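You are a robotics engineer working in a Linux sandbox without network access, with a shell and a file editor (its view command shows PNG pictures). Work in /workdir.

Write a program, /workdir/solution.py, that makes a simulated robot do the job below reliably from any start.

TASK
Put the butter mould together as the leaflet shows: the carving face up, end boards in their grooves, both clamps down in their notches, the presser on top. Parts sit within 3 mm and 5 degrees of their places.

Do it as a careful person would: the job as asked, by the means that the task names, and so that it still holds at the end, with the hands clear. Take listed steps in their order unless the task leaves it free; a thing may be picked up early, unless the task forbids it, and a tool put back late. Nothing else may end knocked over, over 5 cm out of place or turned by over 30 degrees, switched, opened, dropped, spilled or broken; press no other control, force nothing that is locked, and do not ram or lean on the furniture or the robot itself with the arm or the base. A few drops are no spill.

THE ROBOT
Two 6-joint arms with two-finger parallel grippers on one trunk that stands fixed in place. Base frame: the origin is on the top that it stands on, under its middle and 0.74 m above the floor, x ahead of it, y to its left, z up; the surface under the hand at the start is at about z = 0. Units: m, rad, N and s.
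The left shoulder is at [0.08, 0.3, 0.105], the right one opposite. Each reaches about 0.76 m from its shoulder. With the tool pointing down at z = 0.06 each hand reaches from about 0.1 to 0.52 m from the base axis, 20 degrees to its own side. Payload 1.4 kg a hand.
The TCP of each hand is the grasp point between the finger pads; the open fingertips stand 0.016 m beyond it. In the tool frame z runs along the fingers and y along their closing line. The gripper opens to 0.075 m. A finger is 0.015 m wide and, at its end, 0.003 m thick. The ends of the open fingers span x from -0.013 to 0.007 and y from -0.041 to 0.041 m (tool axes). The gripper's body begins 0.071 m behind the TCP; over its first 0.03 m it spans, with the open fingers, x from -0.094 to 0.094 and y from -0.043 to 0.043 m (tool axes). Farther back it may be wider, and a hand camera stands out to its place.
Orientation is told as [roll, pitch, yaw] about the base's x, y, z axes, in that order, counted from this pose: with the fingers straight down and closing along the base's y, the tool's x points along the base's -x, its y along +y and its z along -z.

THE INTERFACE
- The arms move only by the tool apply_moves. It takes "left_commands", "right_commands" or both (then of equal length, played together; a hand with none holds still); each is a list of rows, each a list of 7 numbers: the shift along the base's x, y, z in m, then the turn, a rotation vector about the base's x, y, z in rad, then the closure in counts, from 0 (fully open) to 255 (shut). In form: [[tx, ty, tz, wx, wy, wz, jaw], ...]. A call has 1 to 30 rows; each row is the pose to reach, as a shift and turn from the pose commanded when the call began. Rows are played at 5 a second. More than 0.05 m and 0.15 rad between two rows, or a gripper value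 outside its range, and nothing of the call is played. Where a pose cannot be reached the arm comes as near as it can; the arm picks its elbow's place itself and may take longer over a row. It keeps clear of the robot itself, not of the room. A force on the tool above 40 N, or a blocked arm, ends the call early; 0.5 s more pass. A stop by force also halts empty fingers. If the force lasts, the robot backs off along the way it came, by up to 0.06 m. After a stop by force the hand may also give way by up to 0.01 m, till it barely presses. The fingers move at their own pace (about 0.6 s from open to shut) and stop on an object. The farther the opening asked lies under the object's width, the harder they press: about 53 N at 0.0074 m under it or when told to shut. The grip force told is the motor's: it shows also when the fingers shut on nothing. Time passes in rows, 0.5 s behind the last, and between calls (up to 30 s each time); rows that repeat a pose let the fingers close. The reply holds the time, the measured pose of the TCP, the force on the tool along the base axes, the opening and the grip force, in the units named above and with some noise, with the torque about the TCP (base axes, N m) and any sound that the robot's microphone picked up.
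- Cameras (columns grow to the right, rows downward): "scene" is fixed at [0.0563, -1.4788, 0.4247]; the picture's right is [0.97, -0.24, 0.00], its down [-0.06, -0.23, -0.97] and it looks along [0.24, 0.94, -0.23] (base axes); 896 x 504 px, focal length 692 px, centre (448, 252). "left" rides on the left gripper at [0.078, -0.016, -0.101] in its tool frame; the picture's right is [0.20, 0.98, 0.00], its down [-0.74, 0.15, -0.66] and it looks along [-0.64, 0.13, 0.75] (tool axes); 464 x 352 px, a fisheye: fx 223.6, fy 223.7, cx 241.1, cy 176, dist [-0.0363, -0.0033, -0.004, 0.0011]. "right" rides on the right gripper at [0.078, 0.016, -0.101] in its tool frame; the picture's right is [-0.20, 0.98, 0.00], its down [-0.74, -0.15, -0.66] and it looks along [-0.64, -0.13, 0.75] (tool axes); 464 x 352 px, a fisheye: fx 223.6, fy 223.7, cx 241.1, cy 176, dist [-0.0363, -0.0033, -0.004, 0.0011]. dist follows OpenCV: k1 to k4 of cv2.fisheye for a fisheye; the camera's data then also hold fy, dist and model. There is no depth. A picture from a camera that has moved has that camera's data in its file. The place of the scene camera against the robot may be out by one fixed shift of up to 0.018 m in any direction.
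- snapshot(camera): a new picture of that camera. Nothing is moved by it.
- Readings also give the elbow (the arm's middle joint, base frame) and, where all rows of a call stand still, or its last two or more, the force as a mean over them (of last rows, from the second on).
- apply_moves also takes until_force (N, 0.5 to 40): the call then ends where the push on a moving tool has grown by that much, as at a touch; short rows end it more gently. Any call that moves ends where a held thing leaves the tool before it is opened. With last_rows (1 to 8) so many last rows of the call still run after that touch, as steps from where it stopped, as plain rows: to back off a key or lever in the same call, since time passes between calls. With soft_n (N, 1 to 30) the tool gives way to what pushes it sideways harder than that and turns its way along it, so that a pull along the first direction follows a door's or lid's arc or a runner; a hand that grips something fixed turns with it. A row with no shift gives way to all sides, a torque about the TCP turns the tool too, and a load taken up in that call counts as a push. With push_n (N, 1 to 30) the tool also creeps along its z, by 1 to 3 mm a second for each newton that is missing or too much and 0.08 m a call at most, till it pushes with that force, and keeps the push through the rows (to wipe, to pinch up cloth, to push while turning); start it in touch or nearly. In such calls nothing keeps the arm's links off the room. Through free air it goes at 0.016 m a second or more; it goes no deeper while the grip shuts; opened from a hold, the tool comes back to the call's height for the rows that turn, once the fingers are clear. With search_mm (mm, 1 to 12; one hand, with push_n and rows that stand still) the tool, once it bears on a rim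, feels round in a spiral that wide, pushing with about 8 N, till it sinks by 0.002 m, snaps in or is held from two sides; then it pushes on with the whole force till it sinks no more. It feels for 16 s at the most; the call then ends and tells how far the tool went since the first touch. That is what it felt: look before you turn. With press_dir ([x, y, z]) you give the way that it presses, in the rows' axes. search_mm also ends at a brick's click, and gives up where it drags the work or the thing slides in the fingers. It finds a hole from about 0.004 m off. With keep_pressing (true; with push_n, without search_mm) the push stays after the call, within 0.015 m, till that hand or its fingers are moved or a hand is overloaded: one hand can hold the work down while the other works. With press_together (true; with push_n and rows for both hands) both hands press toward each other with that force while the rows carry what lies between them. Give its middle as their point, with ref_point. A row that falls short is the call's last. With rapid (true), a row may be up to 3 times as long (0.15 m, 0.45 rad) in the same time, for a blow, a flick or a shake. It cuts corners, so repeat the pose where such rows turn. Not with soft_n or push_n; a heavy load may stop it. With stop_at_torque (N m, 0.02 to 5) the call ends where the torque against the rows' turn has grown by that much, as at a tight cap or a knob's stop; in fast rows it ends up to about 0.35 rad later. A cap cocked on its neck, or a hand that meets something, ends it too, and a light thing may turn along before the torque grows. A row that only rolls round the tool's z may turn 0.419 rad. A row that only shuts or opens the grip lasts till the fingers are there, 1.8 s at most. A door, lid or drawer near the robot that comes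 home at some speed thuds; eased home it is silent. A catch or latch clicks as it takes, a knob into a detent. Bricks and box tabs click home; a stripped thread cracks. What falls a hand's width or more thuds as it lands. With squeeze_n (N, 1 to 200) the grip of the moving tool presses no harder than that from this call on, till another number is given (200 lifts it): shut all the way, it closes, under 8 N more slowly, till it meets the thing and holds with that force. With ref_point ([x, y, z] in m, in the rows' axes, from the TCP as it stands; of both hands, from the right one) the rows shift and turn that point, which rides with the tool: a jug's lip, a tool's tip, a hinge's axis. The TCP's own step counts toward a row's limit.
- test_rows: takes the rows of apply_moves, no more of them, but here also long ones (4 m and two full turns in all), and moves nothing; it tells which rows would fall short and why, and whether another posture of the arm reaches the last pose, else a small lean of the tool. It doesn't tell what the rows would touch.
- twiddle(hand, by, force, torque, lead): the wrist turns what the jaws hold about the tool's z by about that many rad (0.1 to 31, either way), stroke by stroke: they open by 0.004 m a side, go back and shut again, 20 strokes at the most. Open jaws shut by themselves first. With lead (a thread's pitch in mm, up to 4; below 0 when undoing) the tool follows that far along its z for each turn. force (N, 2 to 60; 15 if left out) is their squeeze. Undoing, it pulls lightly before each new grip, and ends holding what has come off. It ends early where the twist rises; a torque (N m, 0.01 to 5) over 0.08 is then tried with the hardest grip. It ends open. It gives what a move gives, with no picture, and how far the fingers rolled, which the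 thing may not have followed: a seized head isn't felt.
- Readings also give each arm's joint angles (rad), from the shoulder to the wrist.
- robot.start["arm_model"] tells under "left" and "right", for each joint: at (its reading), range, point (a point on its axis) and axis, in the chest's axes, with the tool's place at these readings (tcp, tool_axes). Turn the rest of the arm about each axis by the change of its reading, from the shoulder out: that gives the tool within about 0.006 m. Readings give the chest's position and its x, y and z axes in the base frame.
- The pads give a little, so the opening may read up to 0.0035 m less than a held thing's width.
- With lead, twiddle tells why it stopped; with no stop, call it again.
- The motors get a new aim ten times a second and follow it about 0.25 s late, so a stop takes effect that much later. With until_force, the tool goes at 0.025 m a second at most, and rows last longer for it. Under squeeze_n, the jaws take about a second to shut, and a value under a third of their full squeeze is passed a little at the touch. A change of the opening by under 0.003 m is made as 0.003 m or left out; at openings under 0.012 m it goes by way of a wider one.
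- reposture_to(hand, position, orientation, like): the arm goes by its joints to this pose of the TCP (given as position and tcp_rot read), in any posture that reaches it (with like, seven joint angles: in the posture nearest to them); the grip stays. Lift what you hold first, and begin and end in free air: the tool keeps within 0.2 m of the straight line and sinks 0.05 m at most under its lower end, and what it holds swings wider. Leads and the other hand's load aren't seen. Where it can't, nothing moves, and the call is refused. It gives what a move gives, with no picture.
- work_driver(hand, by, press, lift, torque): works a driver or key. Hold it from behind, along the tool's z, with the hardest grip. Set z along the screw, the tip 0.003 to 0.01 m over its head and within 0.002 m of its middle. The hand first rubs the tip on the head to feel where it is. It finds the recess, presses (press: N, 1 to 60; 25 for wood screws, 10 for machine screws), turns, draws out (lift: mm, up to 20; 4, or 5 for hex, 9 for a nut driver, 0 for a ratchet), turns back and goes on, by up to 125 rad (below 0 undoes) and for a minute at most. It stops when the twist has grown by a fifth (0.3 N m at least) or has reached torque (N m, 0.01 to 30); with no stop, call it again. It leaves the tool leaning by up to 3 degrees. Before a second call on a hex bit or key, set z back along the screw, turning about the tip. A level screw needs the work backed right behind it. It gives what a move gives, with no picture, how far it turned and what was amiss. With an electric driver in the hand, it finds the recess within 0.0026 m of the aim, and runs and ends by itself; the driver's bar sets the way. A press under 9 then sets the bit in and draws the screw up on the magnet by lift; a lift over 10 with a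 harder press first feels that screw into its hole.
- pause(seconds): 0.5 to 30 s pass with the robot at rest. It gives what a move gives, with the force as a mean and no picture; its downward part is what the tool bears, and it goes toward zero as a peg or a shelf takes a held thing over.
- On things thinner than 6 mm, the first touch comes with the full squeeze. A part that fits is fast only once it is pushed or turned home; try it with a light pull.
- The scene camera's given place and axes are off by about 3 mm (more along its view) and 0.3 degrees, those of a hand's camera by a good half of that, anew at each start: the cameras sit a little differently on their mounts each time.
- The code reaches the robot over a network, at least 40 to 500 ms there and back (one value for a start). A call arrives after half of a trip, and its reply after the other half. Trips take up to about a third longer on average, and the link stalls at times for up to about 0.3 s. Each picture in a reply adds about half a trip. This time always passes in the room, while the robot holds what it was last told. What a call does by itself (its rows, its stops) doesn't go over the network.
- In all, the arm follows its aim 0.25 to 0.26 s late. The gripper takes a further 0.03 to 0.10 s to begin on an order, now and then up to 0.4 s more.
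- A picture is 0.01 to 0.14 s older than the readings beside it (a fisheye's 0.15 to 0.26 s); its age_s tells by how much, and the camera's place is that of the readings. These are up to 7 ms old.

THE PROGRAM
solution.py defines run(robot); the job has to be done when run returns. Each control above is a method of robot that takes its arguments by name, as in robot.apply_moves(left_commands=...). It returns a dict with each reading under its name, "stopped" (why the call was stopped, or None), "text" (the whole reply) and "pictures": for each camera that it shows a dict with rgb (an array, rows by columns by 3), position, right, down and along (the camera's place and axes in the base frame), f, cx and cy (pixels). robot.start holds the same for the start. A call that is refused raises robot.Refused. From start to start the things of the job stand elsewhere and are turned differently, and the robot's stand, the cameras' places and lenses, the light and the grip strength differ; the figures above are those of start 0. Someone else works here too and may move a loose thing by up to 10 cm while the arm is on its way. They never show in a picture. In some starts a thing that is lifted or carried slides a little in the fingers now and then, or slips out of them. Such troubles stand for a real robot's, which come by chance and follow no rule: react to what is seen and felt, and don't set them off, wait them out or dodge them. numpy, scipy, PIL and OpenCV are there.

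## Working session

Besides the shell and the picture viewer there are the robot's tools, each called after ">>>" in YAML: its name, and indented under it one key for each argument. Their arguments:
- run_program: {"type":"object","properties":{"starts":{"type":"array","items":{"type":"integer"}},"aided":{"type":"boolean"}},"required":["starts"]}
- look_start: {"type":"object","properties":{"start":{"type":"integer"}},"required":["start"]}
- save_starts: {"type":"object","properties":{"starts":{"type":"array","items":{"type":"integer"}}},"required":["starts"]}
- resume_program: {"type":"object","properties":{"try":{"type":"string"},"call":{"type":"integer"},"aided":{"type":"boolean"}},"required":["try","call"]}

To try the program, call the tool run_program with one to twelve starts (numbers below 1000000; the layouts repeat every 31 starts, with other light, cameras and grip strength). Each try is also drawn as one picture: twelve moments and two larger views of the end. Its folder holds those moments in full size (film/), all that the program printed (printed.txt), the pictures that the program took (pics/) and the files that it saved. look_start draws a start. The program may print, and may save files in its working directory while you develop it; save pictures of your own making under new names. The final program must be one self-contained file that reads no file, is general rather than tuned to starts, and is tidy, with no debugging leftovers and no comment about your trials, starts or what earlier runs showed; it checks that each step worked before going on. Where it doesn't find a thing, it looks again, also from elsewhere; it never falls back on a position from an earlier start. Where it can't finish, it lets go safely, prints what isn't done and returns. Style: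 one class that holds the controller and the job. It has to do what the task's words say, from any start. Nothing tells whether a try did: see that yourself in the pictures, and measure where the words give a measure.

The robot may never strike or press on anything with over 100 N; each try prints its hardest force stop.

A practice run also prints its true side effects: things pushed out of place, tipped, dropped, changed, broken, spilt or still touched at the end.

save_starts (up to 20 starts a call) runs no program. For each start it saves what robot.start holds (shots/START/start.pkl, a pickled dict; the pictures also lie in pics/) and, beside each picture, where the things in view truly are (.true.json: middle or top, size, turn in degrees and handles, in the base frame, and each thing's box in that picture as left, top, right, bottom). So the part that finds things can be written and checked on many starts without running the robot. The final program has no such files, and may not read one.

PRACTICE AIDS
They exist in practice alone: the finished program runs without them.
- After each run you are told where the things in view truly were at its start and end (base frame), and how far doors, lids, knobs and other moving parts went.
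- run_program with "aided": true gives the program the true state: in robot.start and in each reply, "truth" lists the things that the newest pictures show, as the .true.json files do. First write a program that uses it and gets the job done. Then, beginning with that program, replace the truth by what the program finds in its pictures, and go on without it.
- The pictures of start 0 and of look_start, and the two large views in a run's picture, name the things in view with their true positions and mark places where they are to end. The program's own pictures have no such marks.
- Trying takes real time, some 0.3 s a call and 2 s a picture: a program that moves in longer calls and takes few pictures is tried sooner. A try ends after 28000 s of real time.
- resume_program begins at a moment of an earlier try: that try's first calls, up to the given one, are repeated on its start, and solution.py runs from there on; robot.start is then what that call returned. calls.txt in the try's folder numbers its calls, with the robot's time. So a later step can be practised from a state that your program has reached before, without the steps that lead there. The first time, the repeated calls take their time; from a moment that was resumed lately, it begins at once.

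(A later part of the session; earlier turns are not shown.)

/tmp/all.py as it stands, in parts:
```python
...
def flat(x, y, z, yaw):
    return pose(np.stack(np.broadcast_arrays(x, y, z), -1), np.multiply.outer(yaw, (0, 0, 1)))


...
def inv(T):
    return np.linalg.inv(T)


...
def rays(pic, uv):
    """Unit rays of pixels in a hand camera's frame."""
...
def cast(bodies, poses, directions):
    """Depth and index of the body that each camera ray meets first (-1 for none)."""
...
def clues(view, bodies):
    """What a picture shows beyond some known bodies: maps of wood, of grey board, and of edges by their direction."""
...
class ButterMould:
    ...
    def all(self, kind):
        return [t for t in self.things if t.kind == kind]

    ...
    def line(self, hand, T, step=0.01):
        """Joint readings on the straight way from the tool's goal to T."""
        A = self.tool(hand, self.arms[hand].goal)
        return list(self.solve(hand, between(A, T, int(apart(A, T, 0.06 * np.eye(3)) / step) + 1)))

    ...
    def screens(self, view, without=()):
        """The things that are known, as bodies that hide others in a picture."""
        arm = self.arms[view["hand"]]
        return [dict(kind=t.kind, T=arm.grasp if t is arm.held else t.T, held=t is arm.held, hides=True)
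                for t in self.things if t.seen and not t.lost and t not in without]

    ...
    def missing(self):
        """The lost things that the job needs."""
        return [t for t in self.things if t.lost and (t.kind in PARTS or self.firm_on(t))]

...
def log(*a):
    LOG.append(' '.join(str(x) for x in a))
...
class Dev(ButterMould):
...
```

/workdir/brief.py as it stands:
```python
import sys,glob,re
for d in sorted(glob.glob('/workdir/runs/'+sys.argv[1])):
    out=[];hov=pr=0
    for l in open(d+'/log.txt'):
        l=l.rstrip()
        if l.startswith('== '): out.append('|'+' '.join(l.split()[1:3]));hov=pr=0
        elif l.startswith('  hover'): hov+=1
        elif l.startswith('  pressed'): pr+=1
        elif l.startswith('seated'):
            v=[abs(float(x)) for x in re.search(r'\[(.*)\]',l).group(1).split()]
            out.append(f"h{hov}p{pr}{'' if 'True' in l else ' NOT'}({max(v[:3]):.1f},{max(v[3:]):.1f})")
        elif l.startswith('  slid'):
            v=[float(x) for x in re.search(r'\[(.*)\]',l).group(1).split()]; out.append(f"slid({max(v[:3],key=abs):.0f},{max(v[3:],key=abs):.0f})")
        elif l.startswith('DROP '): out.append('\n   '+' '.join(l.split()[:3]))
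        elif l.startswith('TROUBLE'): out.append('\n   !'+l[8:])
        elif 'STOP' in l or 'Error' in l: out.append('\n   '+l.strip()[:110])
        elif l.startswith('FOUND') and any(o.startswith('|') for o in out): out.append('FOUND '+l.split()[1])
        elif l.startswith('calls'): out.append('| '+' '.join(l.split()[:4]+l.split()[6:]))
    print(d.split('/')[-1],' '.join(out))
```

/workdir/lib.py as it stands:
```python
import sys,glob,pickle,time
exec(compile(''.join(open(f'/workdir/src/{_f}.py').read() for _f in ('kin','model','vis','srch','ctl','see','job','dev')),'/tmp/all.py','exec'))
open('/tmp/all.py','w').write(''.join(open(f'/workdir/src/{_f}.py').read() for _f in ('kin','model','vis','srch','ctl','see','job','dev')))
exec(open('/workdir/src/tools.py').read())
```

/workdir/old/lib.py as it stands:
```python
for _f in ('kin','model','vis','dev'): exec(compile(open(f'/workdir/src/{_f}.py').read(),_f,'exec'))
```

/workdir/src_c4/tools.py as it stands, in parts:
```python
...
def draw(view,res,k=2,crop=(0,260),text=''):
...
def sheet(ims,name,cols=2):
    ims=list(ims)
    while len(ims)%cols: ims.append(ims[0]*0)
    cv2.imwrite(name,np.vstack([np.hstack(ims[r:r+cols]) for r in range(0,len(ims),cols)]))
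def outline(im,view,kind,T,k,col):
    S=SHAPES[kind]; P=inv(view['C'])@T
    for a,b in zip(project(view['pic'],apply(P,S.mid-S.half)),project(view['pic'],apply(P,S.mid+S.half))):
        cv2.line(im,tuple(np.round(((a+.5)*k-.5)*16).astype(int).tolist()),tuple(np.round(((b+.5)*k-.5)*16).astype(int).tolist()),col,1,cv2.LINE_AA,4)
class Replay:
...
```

>>> run_program:
  starts: [73,74,75,76,77,78]
  aided: true

```text
start 73: the program ran to its end; ended at 1206 s after 494 calls; force stops 0; side effects: none; picture: runs/015_start73/film.png
truly, at the start (base frame, m): butter mould base middle [0.252, -0.078, 0.014], turned 162.0 degrees; grooved mould side middle [0.222, 0.243, 0.042], turned 115.0 degrees; mould end board middle [0.332, 0.36, 0.037], turned -65.0 degrees; mould clamp middle [0.18, -0.369, 0.034], turned -90.0 degrees; grooved mould side middle [0.285, 0.273, 0.042], turned 115.0 degrees; mould end board middle [0.382, 0.255, 0.037], turned -65.0 degrees; mould clamp middle [0.18, -0.501, 0.034], turned -90.0 degrees; carved print plate middle [0.316, -0.508, 0.016], turned 128.0 degrees; butter presser middle [0.278, -0.293, 0.037], turned -149.0 degrees; mould side board middle [0.307, 0.284, 0.009], turned -65.0 degrees; mould presser board middle [0.28, -0.435, 0.008], turned -90.0 degrees; butter mould leaflet middle [0.527, -0.51, 0.133], turned -90.0 degrees; linen napkin middle [0.831, -0.212, 0.14], its own corners [[0.673, -0.367, 0.141], [0.975, -0.369, 0.14], [0.983, -0.066, 0.142], [0.681, -0.063, 0.14]], 100% lying open; small blue t-shirt middle [0.225, -0.695, 0.035], its own corners (two of the hem, then the upper outer ends) [[0.158, -0.695, 0.002], [0.213, -0.692, 0.002], [0.259, -0.79, 0.001], [0.171, -0.618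, 0.001]], the middle of its top edge [0.33, -0.707, 0.004], 21% lying open
truly, at the end (base frame, m): butter mould base middle [0.212, -0.041, 0.014], turned -179.0 degrees; grooved mould side middle [0.211, -0.007, 0.046], turned -179.0 degrees; mould end board middle [0.152, -0.043, 0.051], turned 91.0 degrees; mould clamp middle [0.29, -0.04, 0.068], turned 91.0 degrees; grooved mould side middle [0.213, -0.076, 0.046], turned 1.0 degrees; mould end board middle [0.272, -0.04, 0.051], turned -89.0 degrees; mould clamp middle [0.134, -0.043, 0.068], turned 91.0 degrees; butter presser middle [0.212, -0.041, 0.098], turned -179.0 degrees; mould presser board middle [0.28, -0.435, 0.008], turned -90.0 degrees; mould side board middle [0.307, 0.284, 0.009], turned -65.0 degrees; butter mould leaflet middle [0.527, -0.51, 0.133], turned -90.0 degrees; small blue t-shirt middle [0.225, -0.695, 0.035], its own corners (two of the hem, then the upper outer ends) [[0.158, -0.695, 0.002], [0.213, -0.692, 0.002], [0.259, -0.79, 0.001], [0.171, -0.618, 0.001]], the middle of its top edge [0.33, -0.707, 0.004], 21% lying open
Trying again, as the side slipped out of the left hand
Trying again, as the side does not sit in its seat
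Trying again, as the clamp slipped out of the right hand
Trying again, as the clamp is not where it was
Trying again, as the clamp is not where it was
Trying again, as the clamp is not where it was
Trying again, as the clamp is not where it was
Trying again, as the clamp is not where it was
Trying again, as the clamp is not where it was
The butter mould is together.

start 74: the program ran to its end; ended at 699 s after 289 calls; force stops 0; side effects: none; picture: runs/015_start74/film.png
truly, at the start (base frame, m): butter mould base middle [0.3, -0.163, 0.014], turned -97.0 degrees; grooved mould side middle [0.309, 0.251, 0.042], turned 88.0 degrees; mould end board middle [0.462, 0.303, 0.037], turned -92.0 degrees; mould clamp middle [0.28, -0.369, 0.034], turned -90.0 degrees; grooved mould side middle [0.379, 0.248, 0.042], turned 88.0 degrees; mould end board middle [0.457, 0.187, 0.037], turned -92.0 degrees; mould clamp middle [0.28, -0.501, 0.034], turned -90.0 degrees; carved print plate middle [0.355, -0.435, 0.016], turned -90.0 degrees; butter presser middle [0.458, -0.435, 0.038], turned -90.0 degrees; mould side board middle [0.404, 0.247, 0.009], turned -92.0 degrees; mould presser board middle [0.38, -0.435, 0.008], turned -90.0 degrees; butter mould leaflet middle [0.627, -0.51, 0.133], turned -90.0 degrees; small blue t-shirt middle [0.325, -0.695, 0.035], its own corners (two of the hem, then the upper outer ends) [[0.258, -0.695, 0.002], [0.313, -0.692, 0.002], [0.359, -0.79, 0.001], [0.271, -0.618, 0.001]], the middle of its top edge [0.43, -0.707, 0.004], 21% lying open
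truly, at the end (base frame, m): butter mould base middle [0.184, -0.066, 0.014], turned -180.0 degrees; grooved mould side middle [0.184, -0.101, 0.046], turned 1.0 degrees; mould end board middle [0.124, -0.067, 0.051], turned 90.0 degrees; mould clamp middle [0.106, -0.067, 0.068], turned 90.0 degrees; grooved mould side middle [0.184, -0.032, 0.046], turned -179.0 degrees; mould end board middle [0.244, -0.066, 0.051], turned -89.0 degrees; mould clamp middle [0.262, -0.065, 0.068], turned 90.0 degrees; carved print plate middle [0.184, -0.066, 0.03], turned 0.0 degrees; butter presser middle [0.184, -0.066, 0.098], turned 1.0 degrees; mould presser board middle [0.38, -0.435, 0.008], turned -90.0 degrees; mould side board middle [0.404, 0.247, 0.009], turned -92.0 degrees; small blue t-shirt middle [0.325, -0.695, 0.035], its own corners (two of the hem, then the upper outer ends) [[0.258, -0.695, 0.002], [0.313, -0.692, 0.002], [0.359, -0.79, 0.001], [0.271, -0.618, 0.001]], the middle of its top edge [0.43, -0.707, 0.004], 21% lying open; butter mould leaflet middle [0.627, -0.51, 0.133], turned -90.0 degrees
Trying again, as the plate slipped out of the right hand
Trying again, as the side slipped out of the left hand
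The butter mould is together.

start 75: the program ran to its end; ended at 684 s after 294 calls; force stops 0; side effects: none; picture: runs/015_start75/film.png
truly, at the start (base frame, m): butter mould base middle [0.178, -0.096, 0.014], turned 61.0 degrees; grooved mould side middle [0.251, 0.253, 0.042], turned 108.0 degrees; mould end board middle [0.376, 0.354, 0.037], turned -72.0 degrees; mould clamp middle [0.23, -0.369, 0.034], turned -90.0 degrees; grooved mould side middle [0.318, 0.274, 0.042], turned 108.0 degrees; mould end board middle [0.411, 0.244, 0.037], turned -72.0 degrees; mould clamp middle [0.23, -0.501, 0.034], turned -90.0 degrees; carved print plate middle [0.304, -0.394, 0.016], turned 68.0 degrees; butter presser middle [0.408, -0.435, 0.038], turned -90.0 degrees; mould side board middle [0.341, 0.282, 0.009], turned -72.0 degrees; mould presser board middle [0.33, -0.435, 0.008], turned -90.0 degrees; butter mould leaflet middle [0.577, -0.51, 0.133], turned -90.0 degrees; small blue t-shirt middle [0.275, -0.695, 0.035], its own corners (two of the hem, then the upper outer ends) [[0.208, -0.695, 0.002], [0.263, -0.692, 0.002], [0.309, -0.79, 0.001], [0.221, -0.618, 0.001]], the middle of its top edge [0.38, -0.707, 0.004], 21% lying open
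truly, at the end (base frame, m): butter mould base middle [0.198, -0.002, 0.014], turned 2.0 degrees; grooved mould side middle [0.197, 0.033, 0.046], turned -178.0 degrees; mould end board middle [0.137, -0.005, 0.051], turned 92.0 degrees; mould clamp middle [0.12, -0.004, 0.068], turned 92.0 degrees; grooved mould side middle [0.199, -0.037, 0.046], turned 2.0 degrees; mould end board middle [0.258, -0.001, 0.051], turned -88.0 degrees; mould clamp middle [0.276, 0.0, 0.068], turned 92.0 degrees; carved print plate middle [0.198, -0.002, 0.03], turned -178.0 degrees; butter presser middle [0.198, -0.001, 0.098], turned 1.0 degrees; mould presser board middle [0.33, -0.435, 0.008], turned -90.0 degrees; mould side board middle [0.341, 0.282, 0.009], turned -72.0 degrees; small blue t-shirt middle [0.275, -0.695, 0.035], its own corners (two of the hem, then the upper outer ends) [[0.208, -0.695, 0.002], [0.263, -0.692, 0.002], [0.309, -0.79, 0.001], [0.221, -0.618, 0.001]], the middle of its top edge [0.38, -0.707, 0.004], 21% lying open; butter mould leaflet middle [0.577, -0.51, 0.133], turned -90.0 degrees
Trying again, as the base is not where it was
Trying again, as the side slipped out of the left hand
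Trying again, as the presser slipped out of the right hand
The butter mould is together.

start 76: the program ran to its end; ended at 330 s after 126 calls; force stops 0; side effects: none; picture: runs/015_start76/film.png
truly, at the start (base frame, m): butter mould base middle [0.306, -0.131, 0.014], turned 79.0 degrees; grooved mould side middle [0.305, 0.271, 0.042], turned 77.0 degrees; mould end board middle [0.465, 0.293, 0.037], turned -103.0 degrees; mould clamp middle [0.28, -0.369, 0.034], turned -90.0 degrees; grooved mould side middle [0.373, 0.255, 0.042], turned 77.0 degrees; mould end board middle [0.438, 0.18, 0.037], turned -103.0 degrees; mould clamp middle [0.28, -0.501, 0.034], turned -90.0 degrees; carved print plate middle [0.366, -0.351, 0.016], turned 165.0 degrees; butter presser middle [0.461, -0.513, 0.038], turned 84.0 degrees; mould side board middle [0.398, 0.249, 0.009], turned -103.0 degrees; mould presser board middle [0.38, -0.435, 0.008], turned -90.0 degrees; butter mould leaflet middle [0.627, -0.51, 0.133], turned -90.0 degrees; small blue t-shirt middle [0.325, -0.695, 0.035], its own corners (two of the hem, then the upper outer ends) [[0.258, -0.695, 0.002], [0.313, -0.692, 0.002], [0.359, -0.79, 0.001], [0.271, -0.618, 0.001]], the middle of its top edge [0.43, -0.707, 0.004], 21% lying open
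truly, at the end (base frame, m): butter mould base middle [0.227, -0.038, 0.014], turned -163.0 degrees; grooved mould side middle [0.315, 0.269, 0.024], turned 74.0 degrees; mould end board middle [0.451, 0.294, 0.037], turned -106.0 degrees; mould clamp middle [0.28, -0.369, 0.034], turned -90.0 degrees; grooved mould side middle [0.353, 0.262, 0.042], turned 74.0 degrees; mould end board middle [0.419, 0.182, 0.037], turned -106.0 degrees; mould clamp middle [0.28, -0.501, 0.034], turned -90.0 degrees; carved print plate middle [0.227, -0.038, 0.03], turned -163.0 degrees; butter presser middle [0.461, -0.513, 0.038], turned 84.0 degrees; mould presser board middle [0.38, -0.435, 0.008], turned -90.0 degrees; mould side board middle [0.382, 0.253, 0.009], turned -106.0 degrees; small blue t-shirt middle [0.325, -0.695, 0.035], its own corners (two of the hem, then the upper outer ends) [[0.258, -0.695, 0.002], [0.313, -0.692, 0.002], [0.359, -0.79, 0.001], [0.271, -0.618, 0.001]], the middle of its top edge [0.43, -0.707, 0.004], 21% lying open; butter mould leaflet middle [0.627, -0.51, 0.133], turned -90.0 degrees
Trying again, as the plate slipped out of the right hand
Trying again, as the side slipped out of the left hand
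Trying again, as there is no clear way for the left arm
Trying again, as there is no clear way for the left arm
Trying again, as there is no clear way for the left arm
Trying again, as there is no clear way for the left arm
Trying again, as the fingers met something on their way to the side
Trying again, as the fingers met something on their way to the side
Trying again, as the fingers met something on their way to the side
Trying again, as the fingers met something on their way to the side
Trying again, as the fingers met something on their way to the side
Not done, not in place: side, end, clamp, presser

start 77: the program ran to its end; ended at 616 s after 271 calls; force stops 0; side effects: none; picture: runs/015_start77/film.png
truly, at the start (base frame, m): butter mould base middle [0.308, 0.221, 0.014], turned -25.0 degrees; grooved mould side middle [0.316, 0.502, 0.042], turned 89.0 degrees; mould end board middle [0.467, 0.556, 0.037], turned -91.0 degrees; mould clamp middle [0.278, -0.171, 0.034], turned -91.0 degrees; grooved mould side middle [0.386, 0.5, 0.042], turned 89.0 degrees; mould end board middle [0.464, 0.44, 0.037], turned -91.0 degrees; mould clamp middle [0.276, -0.303, 0.034], turned -91.0 degrees; carved print plate middle [0.375, -0.12, 0.016], turned 173.0 degrees; butter presser middle [0.419, -0.273, 0.038], turned 147.0 degrees; mould presser board middle [0.377, -0.239, 0.008], turned -91.0 degrees; butter mould leaflet middle [0.627, -0.31, 0.133], turned -90.0 degrees; small blue t-shirt middle [0.325, -0.495, 0.035], its own corners (two of the hem, then the upper outer ends) [[0.258, -0.495, 0.002], [0.313, -0.492, 0.002], [0.359, -0.59, 0.001], [0.271, -0.418, 0.001]], the middle of its top edge [0.43, -0.507, 0.004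], 21% lying open; mould side board middle [0.411, 0.499, 0.009], turned -91.0 degrees
truly, at the end (base frame, m): butter mould base middle [0.25, 0.014, 0.014], turned -147.0 degrees; grooved mould side middle [0.269, -0.015, 0.046], turned 33.0 degrees; mould end board middle [0.2, -0.019, 0.051], turned 123.0 degrees; mould clamp middle [0.315, 0.056, 0.068], turned -57.0 degrees; grooved mould side middle [0.231, 0.043, 0.046], turned -147.0 degrees; mould end board middle [0.301, 0.047, 0.051], turned 123.0 degrees; mould clamp middle [0.185, -0.029, 0.068], turned -57.0 degrees; carved print plate middle [0.25, 0.013, 0.03], turned -147.0 degrees; butter presser middle [0.251, 0.014, 0.098], turned -147.0 degrees; small blue t-shirt middle [0.325, -0.495, 0.035], its own corners (two of the hem, then the upper outer ends) [[0.258, -0.495, 0.002], [0.313, -0.492, 0.002], [0.359, -0.59, 0.001], [0.271, -0.418, 0.001]], the middle of its top edge [0.43, -0.507, 0.004], 21% lying open; mould side board middle [0.411, 0.499, 0.009], turned -91.0 degrees; mould presser board middle [0.377, -0.239, 0.008], turned -91.0 degrees; butter mould leaflet middle [0.627, -0.31, 0.133], turned -90.0 degrees
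Trying again, as the plate slipped out of the right hand
Trying again, as the presser slipped out of the right hand
The butter mould is together.

start 78: the program ran to its end; ended at 819 s after 347 calls; force stops 0; side effects: none; picture: runs/015_start78/film.png
truly, at the start (base frame, m): butter mould base middle [0.29, -0.111, 0.014], turned -21.0 degrees; grooved mould side middle [0.257, 0.24, 0.042], turned 88.0 degrees; mould end board middle [0.409, 0.293, 0.037], turned -92.0 degrees; mould clamp middle [0.23, -0.419, 0.034], turned -90.0 degrees; grooved mould side middle [0.327, 0.238, 0.042], turned 88.0 degrees; mould end board middle [0.405, 0.178, 0.037], turned -92.0 degrees; mould clamp middle [0.23, -0.551, 0.034], turned -90.0 degrees; carved print plate middle [0.339, -0.345, 0.015], turned -132.0 degrees; butter presser middle [0.408, -0.485, 0.038], turned -90.0 degrees; mould side board middle [0.352, 0.237, 0.009], turned -92.0 degrees; mould presser board middle [0.33, -0.485, 0.008], turned -90.0 degrees; butter mould leaflet middle [0.579, -0.551, 0.133], turned -90.0 degrees
truly, at the end (base frame, m): butter mould base middle [0.195, -0.03, 0.014], turned -3.0 degrees; grooved mould side middle [0.193, -0.065, 0.046], turned -3.0 degrees; mould end board middle [0.135, -0.027, 0.051], turned 87.0 degrees; mould clamp middle [0.117, -0.027, 0.068], turned 87.0 degrees; grooved mould side middle [0.197, 0.004, 0.046], turned 177.0 degrees; mould end board middle [0.255, -0.033, 0.051], turned -93.0 degrees; mould clamp middle [0.273, -0.035, 0.068], turned 87.0 degrees; butter presser middle [0.196, -0.03, 0.098], turned -3.0 degrees; mould presser board middle [0.33, -0.485, 0.008], turned -90.0 degrees;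 mould side board middle [0.352, 0.237, 0.009], turned -92.0 degrees; small blue t-shirt middle [0.275, -0.745, 0.035], its own corners (two of the hem, then the upper outer ends) [[0.208, -0.745, 0.002], [0.263, -0.742, 0.002], [0.309, -0.84, 0.001], [0.221, -0.668, 0.001]], the middle of its top edge [0.38, -0.757, 0.004], 21% lying open; butter mould leaflet middle [0.579, -0.551, 0.133], turned -90.0 degrees
Trying again, as the side slipped out of the left hand
Trying again, as the side is not where it was
Trying again, as the clamp slipped out of the right hand
Trying again, as the fingers met something on their way to the clamp
Trying again, as the fingers met something on their way to the clamp
Trying again, as the fingers met something on their way to the clamp
Trying again, as the fingers met something on their way to the clamp
Trying again, as the fingers met something on their way to the clamp
Trying again, as the fingers met something on their way to the clamp
The butter mould is together.
```

```bash
cd /workdir && python3 brief.py '015_*' | cut -c1-330; awk '/^DROP side/{f=1} f' runs/015_start76/log.txt | grep -v "^  fit\|side? " | cut -c1-150 | sed 's/bias.*//' | head -40
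```

```text
015_start73 |base left |plate right h1p1(0.4,0.3) |side left 
   DROP side 0.08 
   !the side slipped out of the left hand @ 74 FOUND side |side left slid(-3,3) slid(-2,3) h1p4 NOT(5.2,3.2) 
   !the side does not sit in its seat @ 110 |side right slid(1,0) h1p1(0.4,0.9) |side left h1p1(0.4,0.3) |end left slid(-4,2) h1p1(0.6,0.3) |end left h1p4(0.3,0.3) |clamp right 
   DROP clamp 0.79 
   !the clamp slipped out of the right hand @ 232 FOUND clamp |clamp right 
   !the clamp is not where it was @ 247 FOUND clamp |clamp right 
   !the clamp is not where it was @ 269 FOUND clamp |clamp right 
   !the clamp is not where it was @ 292 FOUND clamp |clamp right 
   !the clamp is not where it was @ 320 FOUND clamp |clamp right 
   !the clamp is not where it was @ 343 FOUND clamp |clamp right 
   !the clamp is not where it was @ 373 FOUND clamp |clamp right |hand over h2p1(0.4,0.2) |clamp right h2p1(0.3,0.4) |presser right h1p1(0.8,0.2) | calls 494 pics 148 cpu 167
015_start74 |base right |plate right 
   DROP plate 0.3 
   !the plate slipped out of the right hand @ 35 FOUND plate FOUND tray |plate right h1p1(0.4,0.2) |side left 
   DROP side 0.58 
   !the side slipped out of the left hand @ 82 FOUND side |side left |hand over h1p1(0.3,0.2) |side left h1p1(0.4,0.0) |end left h1p1(0.8,0.2) |end left h1p1(0.5,0.2) |clamp right h2p1(0.5,0.4) |clamp right h3p1(0.3,0.4) |presser right h1p1(0.9,0.4) | calls 289 pics 77 cpu 74
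015_start75 |base left 
   !the base is not where it was @ 18 FOUND base |base left |plate right h1p1(0.2,0.2) |side left 
   DROP side 0.46 
   !the side slipped out of the left hand @ 75 FOUND side |side left h1p1(0.2,0.2) |side left h1p1(0.9,0.7) |end left h1p1(0.5,0.1) |end left h1p1(0.7,0.2) |clamp right h2p1(0.8,0.3) |clamp right h2p1(0.4,0.3) |presser right 
   DROP presser 0.21 
   !the presser slipped out of the right hand @ 263 FOUND presser |presser right h1p1(0.8,0.3) | calls 294 pics 80 cpu 82
015_start76 |base left |plate right 
   STOP 37 stopped in row 15 (right hand): the held thing left the tool; the commanded pose is now the measured o 
   !the plate slipped out of the right hand @ 37 FOUND plate |plate right h1p1(0.1,0.2) |side left 
   STOP 77 stopped in row 9 (left hand): the held thing left the tool; the commanded pose is now the measured one 
   !the side slipped out of the left hand @ 77 
   !there is no clear way for the left arm @ 79 
   !there is no clear way for the left arm @ 79 
   !there is no clear way for the left arm @ 79 
   !there is no clear way for the left arm @ 79 FOUND side |side left 
   !the fingers met something on their way to the side @ 91 |side left 
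   !the fingers met something on their way to the side @ 100 |side left 
   !the fingers met something on their way to the side @ 108 |side left 
   !the fingers met something on their way to the side @ 116 |side left 
   !the fingers met something on their way to the side @ 124 | calls 126 pics 30 cpu 76
015_start77 |base left |plate right 
   DROP plate 1.0 
   !the plate slipped out of the right hand @ 40 FOUND plate |plate right slid(2,-2) h1p1(0.5,0.2) |side left h1p1(0.3,0.6) |side left h1p1(0.4,0.4) |end left h1p1(0.4,0.5) |end left h1p1(0.2,0.4) |clamp right h2p1(0.6,0.4) |clamp left h2p1(0.5,0.4) |presser right 
   DROP presser 0.0 
   !the presser slipped out of the right hand @ 241 FOUND presser |presser right h1p1(1.2,0.4) | calls 271 pics 72 cpu 58
015_start78 |base left |plate right h1p1(0.6,0.3) |side left h1p1(0.4,0.6) |side left 
   DROP side 0.38 
   !the side slipped out of the left hand @ 83 FOUND side |side right 
   !the side is not where it was @ 106 FOUND side |side left |hand over h1p1(0.4,0.5) |end left h1p1(0.2,0.3) |end left h1p1(0.4,0.4) |clamp right h2p1(0.5,0.3) |clamp right 
   DROP clamp 0.25 
   !the clamp slipped out of the right hand @ 234 FOUND clamp |clamp right 
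   !the fingers met something on their way to the clamp @ 243 |clamp right 
   !the fingers met something on their way to the clamp @ 250 |clamp right 
   !the fingers met something on their way to the clamp @ 257 |clamp right 
   !the fingers met something on their way to the clamp @ 264 |clamp right 
   !the fingers met something on their way to the clamp @ 271 |clamp right 
   !the fingers met something on their way to the clamp @ 278 |clamp right |hand over h2p1(0.3,0.4) |presser right h1p1(0.9,0.1) | calls 347 pics 97 cpu 104
```

```bash
cd /workdir && grep -v "^  fit\|side? \|carving" runs/015_start76/log.txt | awk '/^== plate/{f=1} f' | cut -c1-200 | sed 's/bias.*//' | head -60; cat > pics.py <<'E'
exec(open('/workdir/lib.py').read())
run=sys.argv[1]; ims=[]; k=float(sys.argv[3]) if len(sys.argv)>3 else 1.3
R=pickle.load(open(glob.glob(f'/workdir/runs/{run}')[0]+'/record.pkl','rb')); V=R['views']
for c in sys.argv[2].split(','):
    i=[j for j,v in enumerate(V) if v['call']>=int(c)][0]; v=V[i]; im=draw(v,None,k,(0,280),f"call {v['call']} pic {v['n']} {v['hand']}")
    st=pickle.loads(V[min(i+1,len(V)-1)]['state'])
    for t in st['things']:
        if t.seen and not t.lost and t.kind in sys.argv[4:]: outline(im,v,t.kind,t.T,k,(0,255,0))
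    ims.append(im)
sheet(ims,'/workdir/v/a.png',3)
E
python3 pics.py 015_start76 80,84,87,96,104,120 1.3 side
```

```text
== plate right cost 0.05 grip [0.   0.   0.02 0.   0.   3.14] 0.069 @ 27
  at grip @ 34 [ 1.01 -0.63  0.71 -0.03  0.22  0.04] w 0.0689 F [0.5, 0.1, -0.1] 
  gripped @ 35 [ 1.05 -0.64  0.71 -0.03  0.22  0.04] w 0.0543 F [-0.8, 0.8, -0.4] 
   STOP 37 stopped in row 15 (right hand): the held thing left the tool; the commanded pose is now the measured one [[0.2523, 0.4323, 0.2177], [0.3165, -0.1115, 0.1321]]
   ODD 37 [('heard', 'thud')]
TROUBLE the plate slipped out of the right hand @ 37
   truth plate [ 345. -172.    8.] yaw -178.0 tilt 0
  plate? match 0.85 cover 27 score 9 colour 0.05 room -8 @ 41
  plate? match 0.76 cover 28 score 6 colour 0.05 room -1 @ 41
  plate? match 0.71 cover 12 score 2 colour 0.05 room 50 @ 41
  plate? match 0.64 cover 23 score 2 colour 0.05 room 38 @ 41
  plate? match 0.35 cover 32 score -6 colour -0.17 room 50 @ 41
no plate [ 311.42 -132.07  117.41    0.13   -0.24 -176.96] @ 41
  plate? match 1.00 cover 19 score 14 colour 1.00 room -2 @ 43
FOUND plate [ 335.1  -179.91   -2.08   -0.61   -0.01   -0.77] @ 43
== plate right cost 0.09 grip [0.   0.   0.02 0.   0.   0.  ] 0.069 @ 43
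  at grip @ 49 [ 0.19 -0.15  0.36 -0.02 -0.06  0.41] w 0.0686 F [-1.1, 0.3, -0.2] 
  gripped @ 50 [ 0.56  0.83  0.3  -0.08 -0.03  0.12] w 0.0546 F [2.0, -0.1, -0.3] 
   truth plate [226. -38. 120.] yaw -162.0 tilt 2
   truth plate [227. -37.  55.] yaw -163.0 tilt 0
   truth plate [229. -38.  40.] yaw -163.0 tilt 0
  hover @ 60 [ 1.24 -0.13 10.28 -0.17 -0.12  0.04] w 0.0546 F [-0.4, -0.3, 0.4] 
  sunk to -0.001 @ 61 [-1.29 -0.07  0.24  0.02 -0.06  0.07] w 0.0546 F [0.7, 0.9, 0.1] 
  sunk to -0.004 @ 62 [-0.6   0.31  0.02  0.22 -0.29 -0.27] w 0.0546 F [1.0, 0.8, 1.4] 
   truth plate [227. -38.  30.] yaw -163.0 tilt 0
  pressed @ 63 [ 0.24 -0.04 -0.05  0.16 -0.44 -0.28] w 0.0546 F [1.0, 0.8, 1.4] 
seated plate True [ 0.09  0.07 -0.08 -0.1  -0.12 -0.19] @ 66
== side left cost 0.02 grip [-0.    0.    0.05 -0.14  0.    3.14] 0.036 @ 66
  at grip @ 74 [ 0.11 -0.54 -0.06 -0.11  0.19 -0.12] w 0.0361 F [1.8, -1.0, 0.7] 
  gripped @ 75 [ 0.41 -0.53 -0.04 -0.05  0.2  -0.18] w 0.0126 F [0.4, -0.2, -0.4] 
   STOP 77 stopped in row 9 (left hand): the held thing left the tool; the commanded pose is now the measured one [[0.319, 0.2358, 0.1623], [0.2522, -0.4296, 0.2189]]
TROUBLE the side slipped out of the left hand @ 77
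TROUBLE there is no clear way for the left arm @ 79
TROUBLE there is no clear way for the left arm @ 79
TROUBLE there is no clear way for the left arm @ 79
TROUBLE there is no clear way for the left arm @ 79
   truth side [332. 258.  24.] yaw 77.0 tilt 90
FOUND side [293.3  260.02  21.4   72.    55.83  60.93] @ 81
== side left cost 1.63 grip [-0.05  0.01  0.03 -1.56 -0.21  0.21] 0.075 @ 81
   truth side [370. 255.  42.] yaw 77.0 tilt 6
  at grip @ 90 [ -0.54  -7.7  -10.43   2.06   0.56  -0.53] w 0.075 F [1.4, -0.5, 7.8] 
TROUBLE the fingers met something on their way to the side @ 91
== side left cost 2.13 grip [-0.03  0.01  0.03  0.    2.22  2.22] 0.075 @ 91
   truth side [328. 259.  24.] yaw 77.0 tilt 90
   truth side [367. 256.  42.] yaw 77.0 tilt 11
  at grip @ 99 [ -0.     7.69 -12.99  -2.3    0.02   0.04] w 0.075 F [-1.1, -0.7, 8.2] 
TROUBLE the fingers met something on their way to the side @ 100
== side left cost 2.06 grip [-0.06  0.01  0.03  0.52 -1.93 -1.93] 0.075 @ 100
   truth end [434. 180.  37.] yaw -104.0 tilt 0
   truth rack [394. 250.   9.] yaw -104.0 tilt 0
   truth end [461. 293.  37.] yaw -104.0 tilt 0
  at grip @ 107 [ 5.08  6.89 -8.69 -2.17  0.96  0.21] w 0.075 F [-0.4, -0.3, 5.4] 
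TROUBLE the fingers met something on their way to the side @ 108
== side left cost 2.08 grip [-0.05  0.01  0.03  0.1  -2.18 -2.18] 0.075 @ 108
   truth side [319. 267.  24.] yaw 75.0 tilt 90
   truth end [455. 294.  37.] yaw -105.0 tilt 0
   truth side [357. 261.  42.] yaw 75.0 tilt 11
   truth end [424. 182.  37.] yaw -105.0 tilt 0
   truth rack [386. 252.   9.] yaw -105.0 tilt 0
  at grip @ 115 [  0.41   7.29 -13.01  -2.43   0.23   0.18] w 0.075 F [2.2, -3.5, 8.4] 
```

View /workdir/v/a.png

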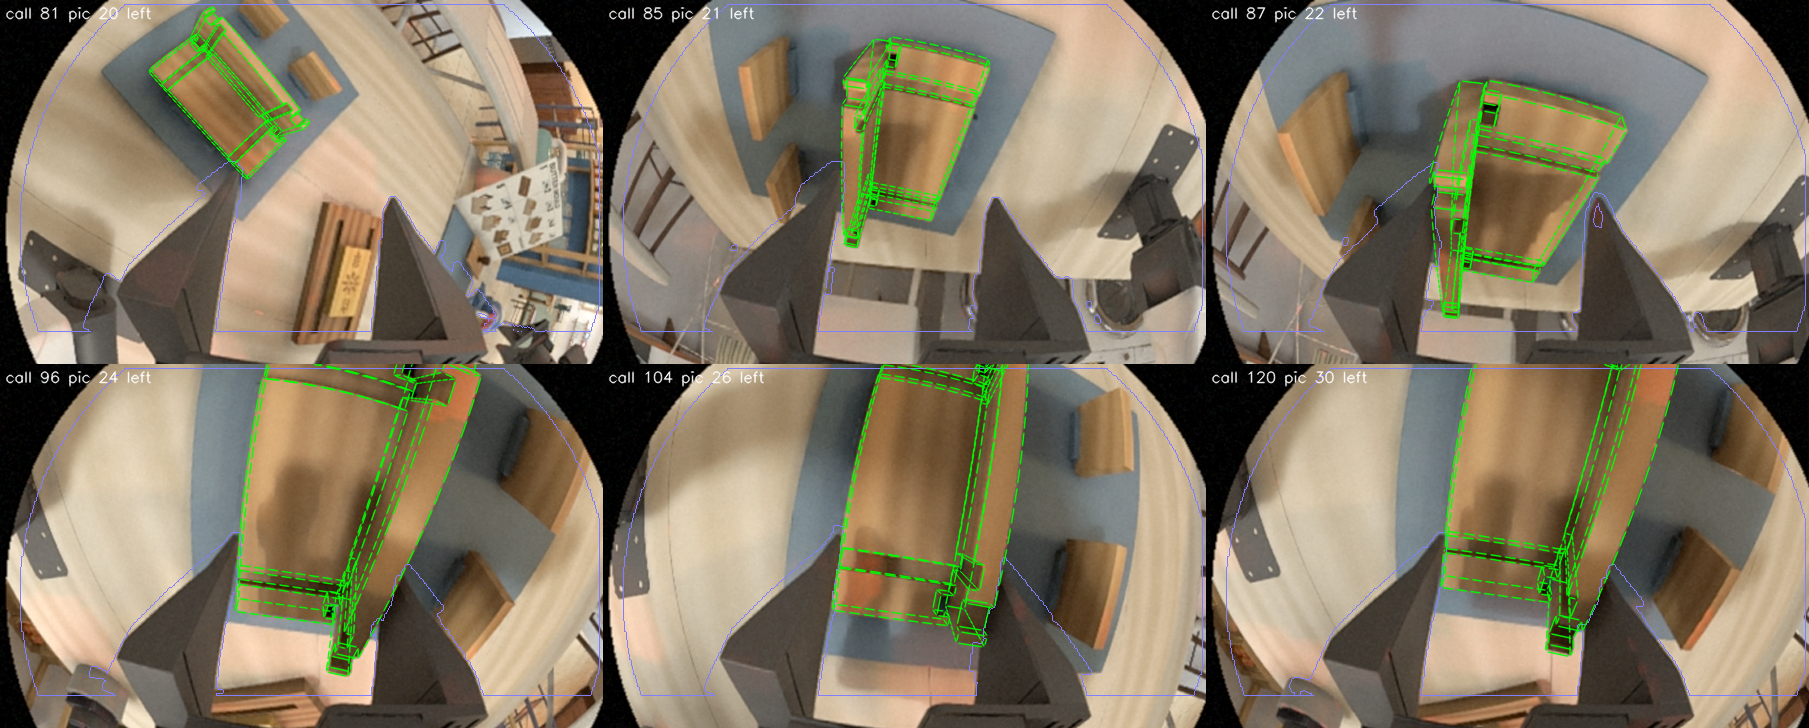

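```bash
cd /workdir && awk '/^DROP clamp/{f=1} f' runs/015_start73/log.txt | grep -v "^  fit.*base" | cut -c1-150 | sed 's/bias.*//' | head -44; awk '/^DROP clamp/{f=1} f' runs/015_start78/log.txt | grep -v "^  fit" | cut -c1-150 | sed 's/bias.*//' | head -24;  python3 pics.py 015_start73 234,240,243,245,247,269 1.3 clamp; cp v/a.png v/b.png; python3 pics.py 015_start78 236,239,246 1.3 clamp; python3 -c "
import cv2,numpy as np
cv2.imwrite('/workdir/v/a.png',np.vstack([cv2.imread('/workdir/v/b.png'),cv2.imread('/workdir/v/a.png')]))"
```

```text
DROP clamp 0.79 [ 205.88 -125.58  132.77    0.6    -0.19   50.67]
TROUBLE the clamp slipped out of the right hand @ 232
   truth clamp [ 140. -218.    6.] yaw -116.0 tilt 90
  fit 263 pic 64 call 235 right presser:0.03/15 s -8.5 d [ 0.01 -0.09  0.01  0.02 -0.01 -0.01]
  fit 264 pic 64 call 235 right presser:1.00/7 s 2.3 d [ -5.61 -13.09   0.78   1.07  -0.99  -1.77]
  clamp? match 1.00 cover 16 score 8 colour 0.05 room -6 @ 235
  clamp? match 1.00 cover 15 score 8 colour 0.05 room -7 @ 235
  clamp? match 0.92 cover 19 score 8 colour 0.05 room 1 @ 235
  clamp? match 1.00 cover 11 score 6 colour 0.05 room -4 @ 235
  clamp? match 0.27 cover 22 score -7 colour -0.30 room 50 @ 235
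no clamp [ 206.03 -125.11  132.78    0.61   -0.25   50.9 ] @ 235
  fit 271 pic 65 call 237 right presser:0.72/3 s 1.3 d [-0.   -0.15  0.08  0.   -0.05 -0.03]
  fit 272 pic 65 call 237 right presser:0.73/3 s 1.4 d [ 0.01 -0.44  0.13  0.02  0.17 -0.06]
  clamp? match 0.42 cover 8 score -2 colour 0.18 room 1 @ 237
  clamp? match 0.43 cover 12 score -2 colour 0.40 room 1 @ 237
  clamp? match 0.47 cover 14 score -2 colour 0.05 room 0 @ 237
  clamp? match 0.39 cover 13 score -2 colour 0.38 room 0 @ 237
  clamp? match 0.17 cover 35 score -14 colour -1.00 room 50 @ 237
no clamp [ 206.03 -125.11  132.78    0.61   -0.25   50.9 ] @ 237
  fit 279 pic 66 call 240 left rack:1.00/44 s 42.3 d [-0.46  1.94  1.62  0.03  0.15 -0.22]
  clamp? match 0.17 cover 7 score -3 colour 0.02 room 17 @ 240
  clamp? match 0.00 cover 0 score -inf colour 0.00 room 50 @ 240
no clamp [ 206.03 -125.11  132.78    0.61   -0.25   50.9 ] @ 240
  fit 282 pic 67 call 243 right tray:1.00/38 clamp:1.00/2 s 36.4 d [-0.67 -0.65  0.89 -0.1  -0.03  0.12]
  fit 283 pic 67 call 243 right presser:0.89/38 s 22.1 d [ 0.96 -0.84 -0.59 -0.87 -0.08 -0.13]
  fit 284 pic 67 call 243 right presser:0.91/38 s 24.3 d [ 1.58 -0.84 -1.7  -1.89 -0.86 -0.76]
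  clamp? match 0.56 cover 6 score 1 colour 0.24 room -6 @ 243
  clamp? match 0.60 cover 8 score 1 colour 0.68 room 4 @ 243
  clamp? match 0.56 cover 9 score -0 colour 0.05 room -5 @ 243
  clamp? match 0.33 cover 14 score -3 colour 0.83 room -11 @ 243
  clamp? match 0.00 cover 0 score -inf colour 0.00 room 50 @ 243
no clamp [ 206.03 -125.11  132.78    0.61   -0.25   50.9 ] @ 243
  fit 291 pic 68 call 245 right presser:0.98/22 s 19.9 d [-0.41  0.49 -0.02 -0.05 -0.1   0.14]
  fit 292 pic 68 call 245 right presser:0.98/22 s 20.1 d [-0.45  0.65 -0.15  0.42 -0.12  0.23]
  clamp? match 0.96 cover 17 score 8 colour 0.05 room 0 @ 245
FOUND clamp [247.21 -93.6   30.68  32.37   1.77  -1.65] @ 245
== clamp right cost 0.02 grip [-0.    0.    0.05  0.   -0.09  0.  ] 0.034 @ 245
  fit 299 pic 69 call 247 right clamp:0.43/48 s -2.3 d [-0.06 -0.04  0.02  0.76  0.37  0.46]
  fit 300 pic 69 call 247 right clamp:0.58/47 s 3.7 d [-4.43  4.68  3.36  4.93  0.44  0.52]
TROUBLE the clamp is not where it was @ 247
  clamp? match 0.94 cover 7 score 2 colour 0.05 room -4 @ 249
  clamp? match 0.93 cover 6 score 2 colour 0.05 room -8 @ 249
  clamp? match 0.82 cover 7 score 2 colour 0.05 room -1 @ 249
  clamp? match 0.79 cover 10 score -1 colour 0.04 room -6 @ 249
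DROP clamp 0.25 [ 336.65 -438.67  120.31   -0.2     1.91  -44.49]
   ODD 233 [('heard', 'thud')]
TROUBLE the clamp slipped out of the right hand @ 234
   truth clamp [ 251. -424.   19.] yaw -44.0 tilt 101
  clamp? match 0.97 cover 34 score 25 colour 1.00 room -4 @ 236
FOUND clamp [ 284.8  -399.35   19.15   92.51  -36.99  -28.52] @ 236
== clamp right cost 1.12 grip [ 0.03  0.01  0.04 -1.57 -0.07  0.07] 0.043 @ 236
  at grip @ 242 [-2.3  -0.16 -6.38  0.07 -0.46  0.14] w 0.0439 F [-1.2, -1.0, 4.8] 
TROUBLE the fingers met something on their way to the clamp @ 243
== clamp right cost 1.16 grip [ 0.02  0.01  0.04 -1.57  0.14 -0.14] 0.043 @ 243
  at grip @ 249 [ 1.27 -0.21 -7.06 -0.01 -0.17  0.31] w 0.0439 F [-0.8, -2.2, 4.1] 
TROUBLE the fingers met something on their way to the clamp @ 250
== clamp right cost 1.12 grip [ 0.03  0.01  0.04 -1.57 -0.   -0.  ] 0.043 @ 250
  at grip @ 256 [-0.77 -0.19 -7.46  0.06 -0.26  0.25] w 0.0437 F [1.8, -2.2, 5.3] 
TROUBLE the fingers met something on their way to the clamp @ 257
== clamp right cost 1.22 grip [ 0.02  0.01  0.04 -1.57  0.14 -0.14] 0.043 @ 257
  at grip @ 263 [ 1.9  -0.43 -7.83  0.13 -0.1   0.3 ] w 0.0437 F [1.4, -1.7, 5.3] 
TROUBLE the fingers met something on their way to the clamp @ 264
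== clamp right cost 1.22 grip [ 0.02  0.01  0.04 -1.57  0.07 -0.07] 0.043 @ 264
  at grip @ 270 [ 0.18 -0.43 -8.43  0.11 -0.26  0.32] w 0.0439 F [-0.3, -2.1, 6.4] 
TROUBLE the fingers met something on their way to the clamp @ 271
== clamp right cost 1.17 grip [ 0.03  0.01  0.04 -1.57  0.07 -0.07] 0.043 @ 271
  at grip @ 277 [ 1.58 -0.49 -7.73  0.29  0.13  0.26] w 0.0437 F [-0.4, -0.9, 6.6] 
TROUBLE the fingers met something on their way to the clamp @ 278
```

View /workdir/v/a.png

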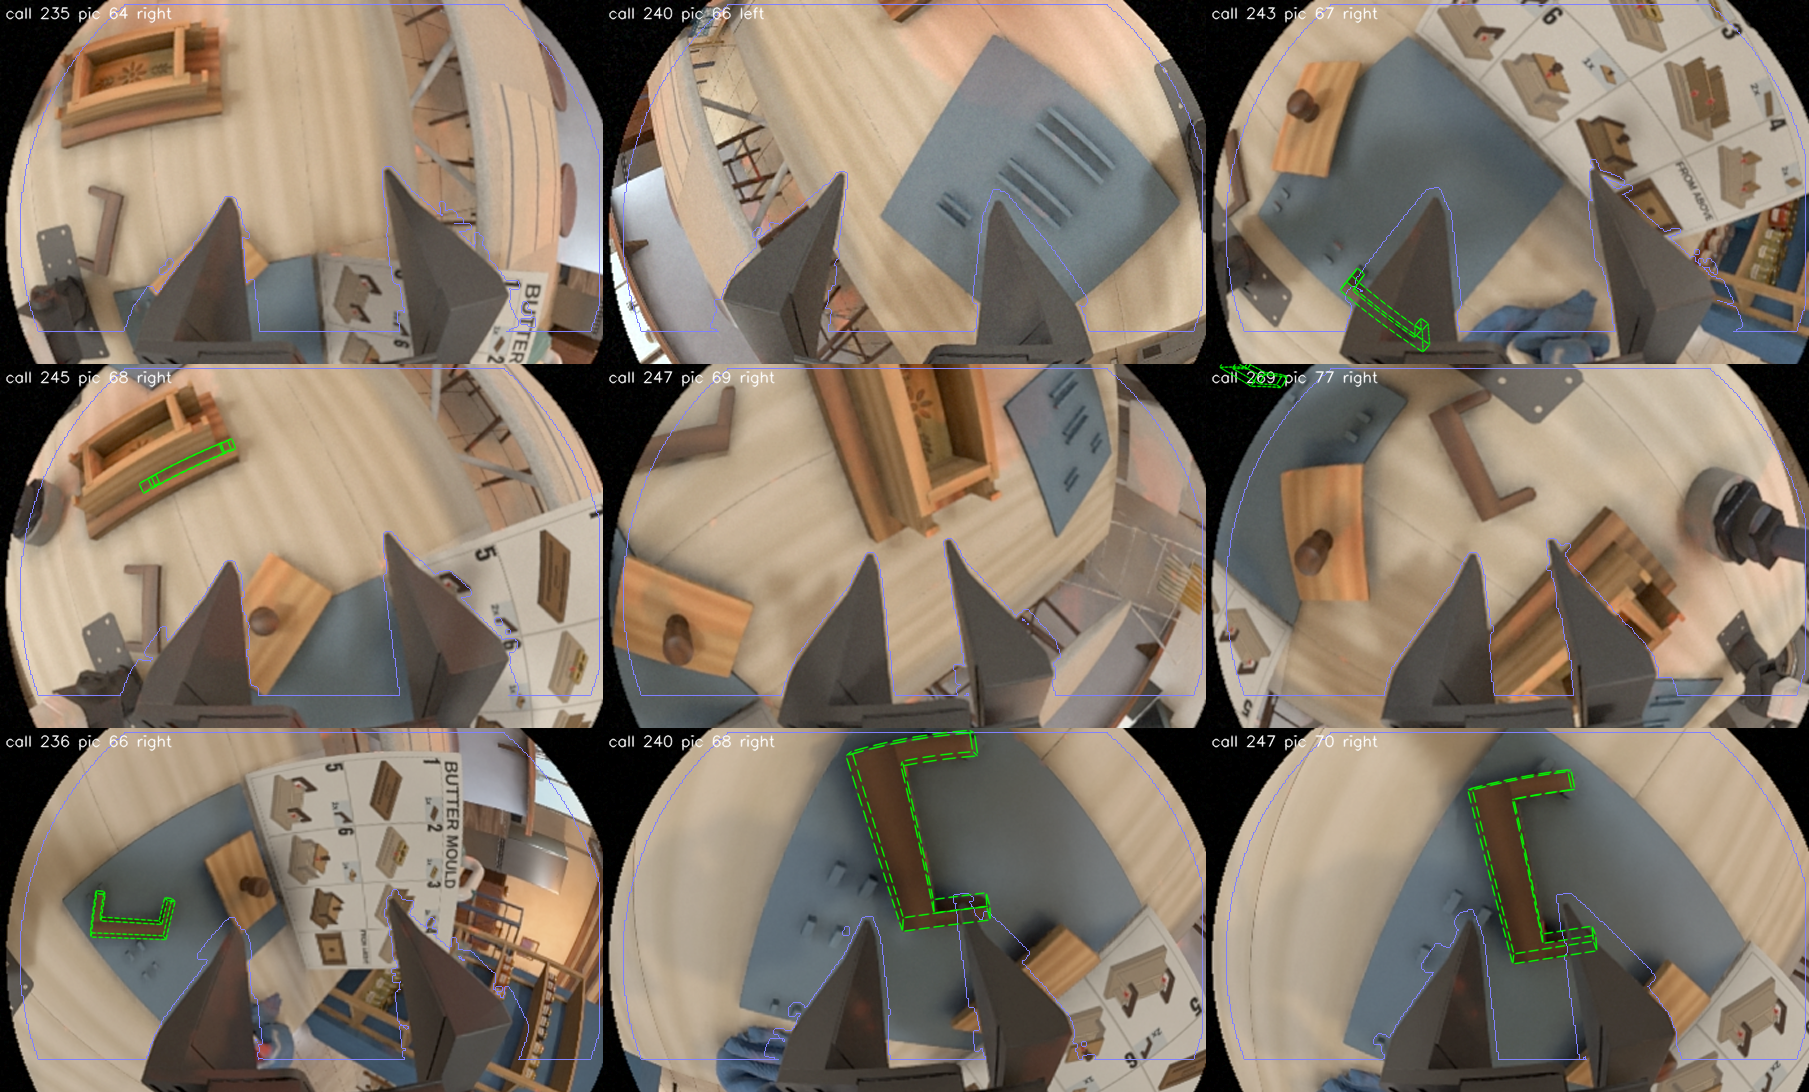

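```bash
cd /workdir && cat > /tmp/t.py <<'E'
exec(open('/workdir/lib.py').read())
D={}; rng=np.random.default_rng(0)
for d in sorted(glob.glob('runs/01[345]_*')):
    R=pickle.load(open(d+'/record.pkl','rb')); V=R['views']; run=d.split('/')[-1]
    s=Dev(Replay(int(run.split('start')[1]))); cnt=0
    for v,nx in zip(V,V[1:]):
        if v['C'][2,3]<0.21 or v['n']>60: continue
        s.__dict__.update(pickle.loads(nx['state']))
        if s.missing() or s.arms[v['hand']].held is not None or any(a.held for a in s.arms.values()): continue
        a=s.arms[v['hand']]; 
        view=dict(v,image=v['pic']['rgb'].astype(np.float32)); view['C']=s.sightings[-1].camera
        st=s.sightings[-1]
        if st.hand!=v['hand'] or np.abs(st.q-pickle.loads(v['state'])['arms'][v['hand']].q).max()>1e-9: continue
        view['C']=flat(*s.stations[st.station][:2],0,s.stations[st.station][2])@st.camera
        bodies=s.screens(view); pic=view['pic']; C=view['C']; mask=view['mask']>0; h,w=mask.shape
        dirs=rays(pic,np.stack(np.meshgrid(np.arange(0.5,w,2),np.arange(0.5,h,2)),-1))
        which=cast(bodies,[inv(C)@b['T'] for b in bodies],dirs.reshape(-1,3))[1].reshape(dirs.shape[:2]).repeat(2,0).repeat(2,1)
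        cl=clues(view,[]); sm=cv2.GaussianBlur(view['image'],(0,0),0.8); L=np.log(sm+6); light=np.log(sm.sum(-1)+10)
        F=np.stack([L[...,0]-L[...,1],L[...,1]-L[...,2],light],-1); bare=cl['table']&(light>np.percentile(light[cl['table']],60)); F=F-np.median(F[bare],0)
        F=np.dstack([F,cl['colour'][1.0]])
        for i in range(-1,len(bodies)):
            m=cv2.erode(((which==i)&mask).astype(np.uint8),np.ones((5,5) if i>=0 else (15,15),np.uint8))>0
            if i<0: m&=(np.abs(cl['ground']-(0.3,0.05))<(0.16,0.35)).all(-1)
            if m.sum()>30: D.setdefault(bodies[i]['kind'] if i>=0 else 'table',[]).append(F[m][rng.integers(m.sum(),size=100 if i>=0 else 600)])
        cnt+=1
        if cnt>5: break
pickle.dump(D,open('/tmp/col.pkl','wb'))
im=np.full((2,500,600,3),255,np.uint8); cols=dict(table=(160,160,160),rack=(255,120,0),tray=(255,120,0),base=(0,0,255),side=(0,200,0),end=(0,200,0),presser=(200,0,200),plate=(0,200,220),clamp=(0,0,0))
for k in cols:
    X=np.concatenate(D[k]); print(k,len(D[k]),np.percentile(X,[10,50,90],0).T.round(2).tolist())
    X=X[rng.integers(len(X),size=5000 if k=='table' else 1200)]
    for x in X:
        cv2.circle(im[0],(int(250+x[0]*700),int(330-x[1]*500)),1,cols[k],-1); cv2.circle(im[1],(int(250+x[0]*700),int(100-x[2]*180)),1,cols[k],-1)
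for j,y in enumerate((330,100)): cv2.line(im[j],(0,y),(600,y),(0,0,0)); cv2.line(im[j],(250,0),(250,500),(0,0,0)); cv2.line(im[j],(320,0),(320,500),(200,200,200))
cv2.imwrite('v/a.png',np.hstack(im))
E
python3 /tmp/t.py
```

```text
table 113 [[-0.03, 0.01, 0.15], [-0.03, 0.01, 0.08], [-0.25, -0.0, 0.11], [-1.0, -1.0, -0.44]]
rack 89 [[-0.28, -0.21, -0.09], [-0.29, -0.25, -0.15], [-1.24, -0.65, -0.41], [-1.0, -1.0, -1.0]]
tray 74 [[-0.28, -0.24, -0.19], [-0.28, -0.23, -0.15], [-1.04, -0.67, -0.47], [-1.0, -1.0, -1.0]]
base 89 [[0.19, 0.26, 0.38], [0.17, 0.26, 0.35], [-1.23, -0.67, -0.38], [1.0, 1.0, 1.0]]
side 131 [[0.15, 0.19, 0.29], [0.22, 0.28, 0.36], [-1.08, -0.56, -0.15], [1.0, 1.0, 1.0]]
end 126 [[0.14, 0.19, 0.25], [0.22, 0.28, 0.35], [-1.22, -0.71, -0.32], [1.0, 1.0, 1.0]]
presser 50 [[0.16, 0.22, 0.3], [0.17, 0.29, 0.36], [-1.2, -0.51, -0.2], [1.0, 1.0, 1.0]]
plate 78 [[0.14, 0.21, 0.29], [0.37, 0.46, 0.58], [-0.84, -0.42, -0.15], [1.0, 1.0, 1.0]]
clamp 85 [[0.07, 0.21, 0.3], [-0.06, 0.08, 0.19], [-1.48, -1.08, -0.73], [-1.0, 1.0, 1.0]]
```

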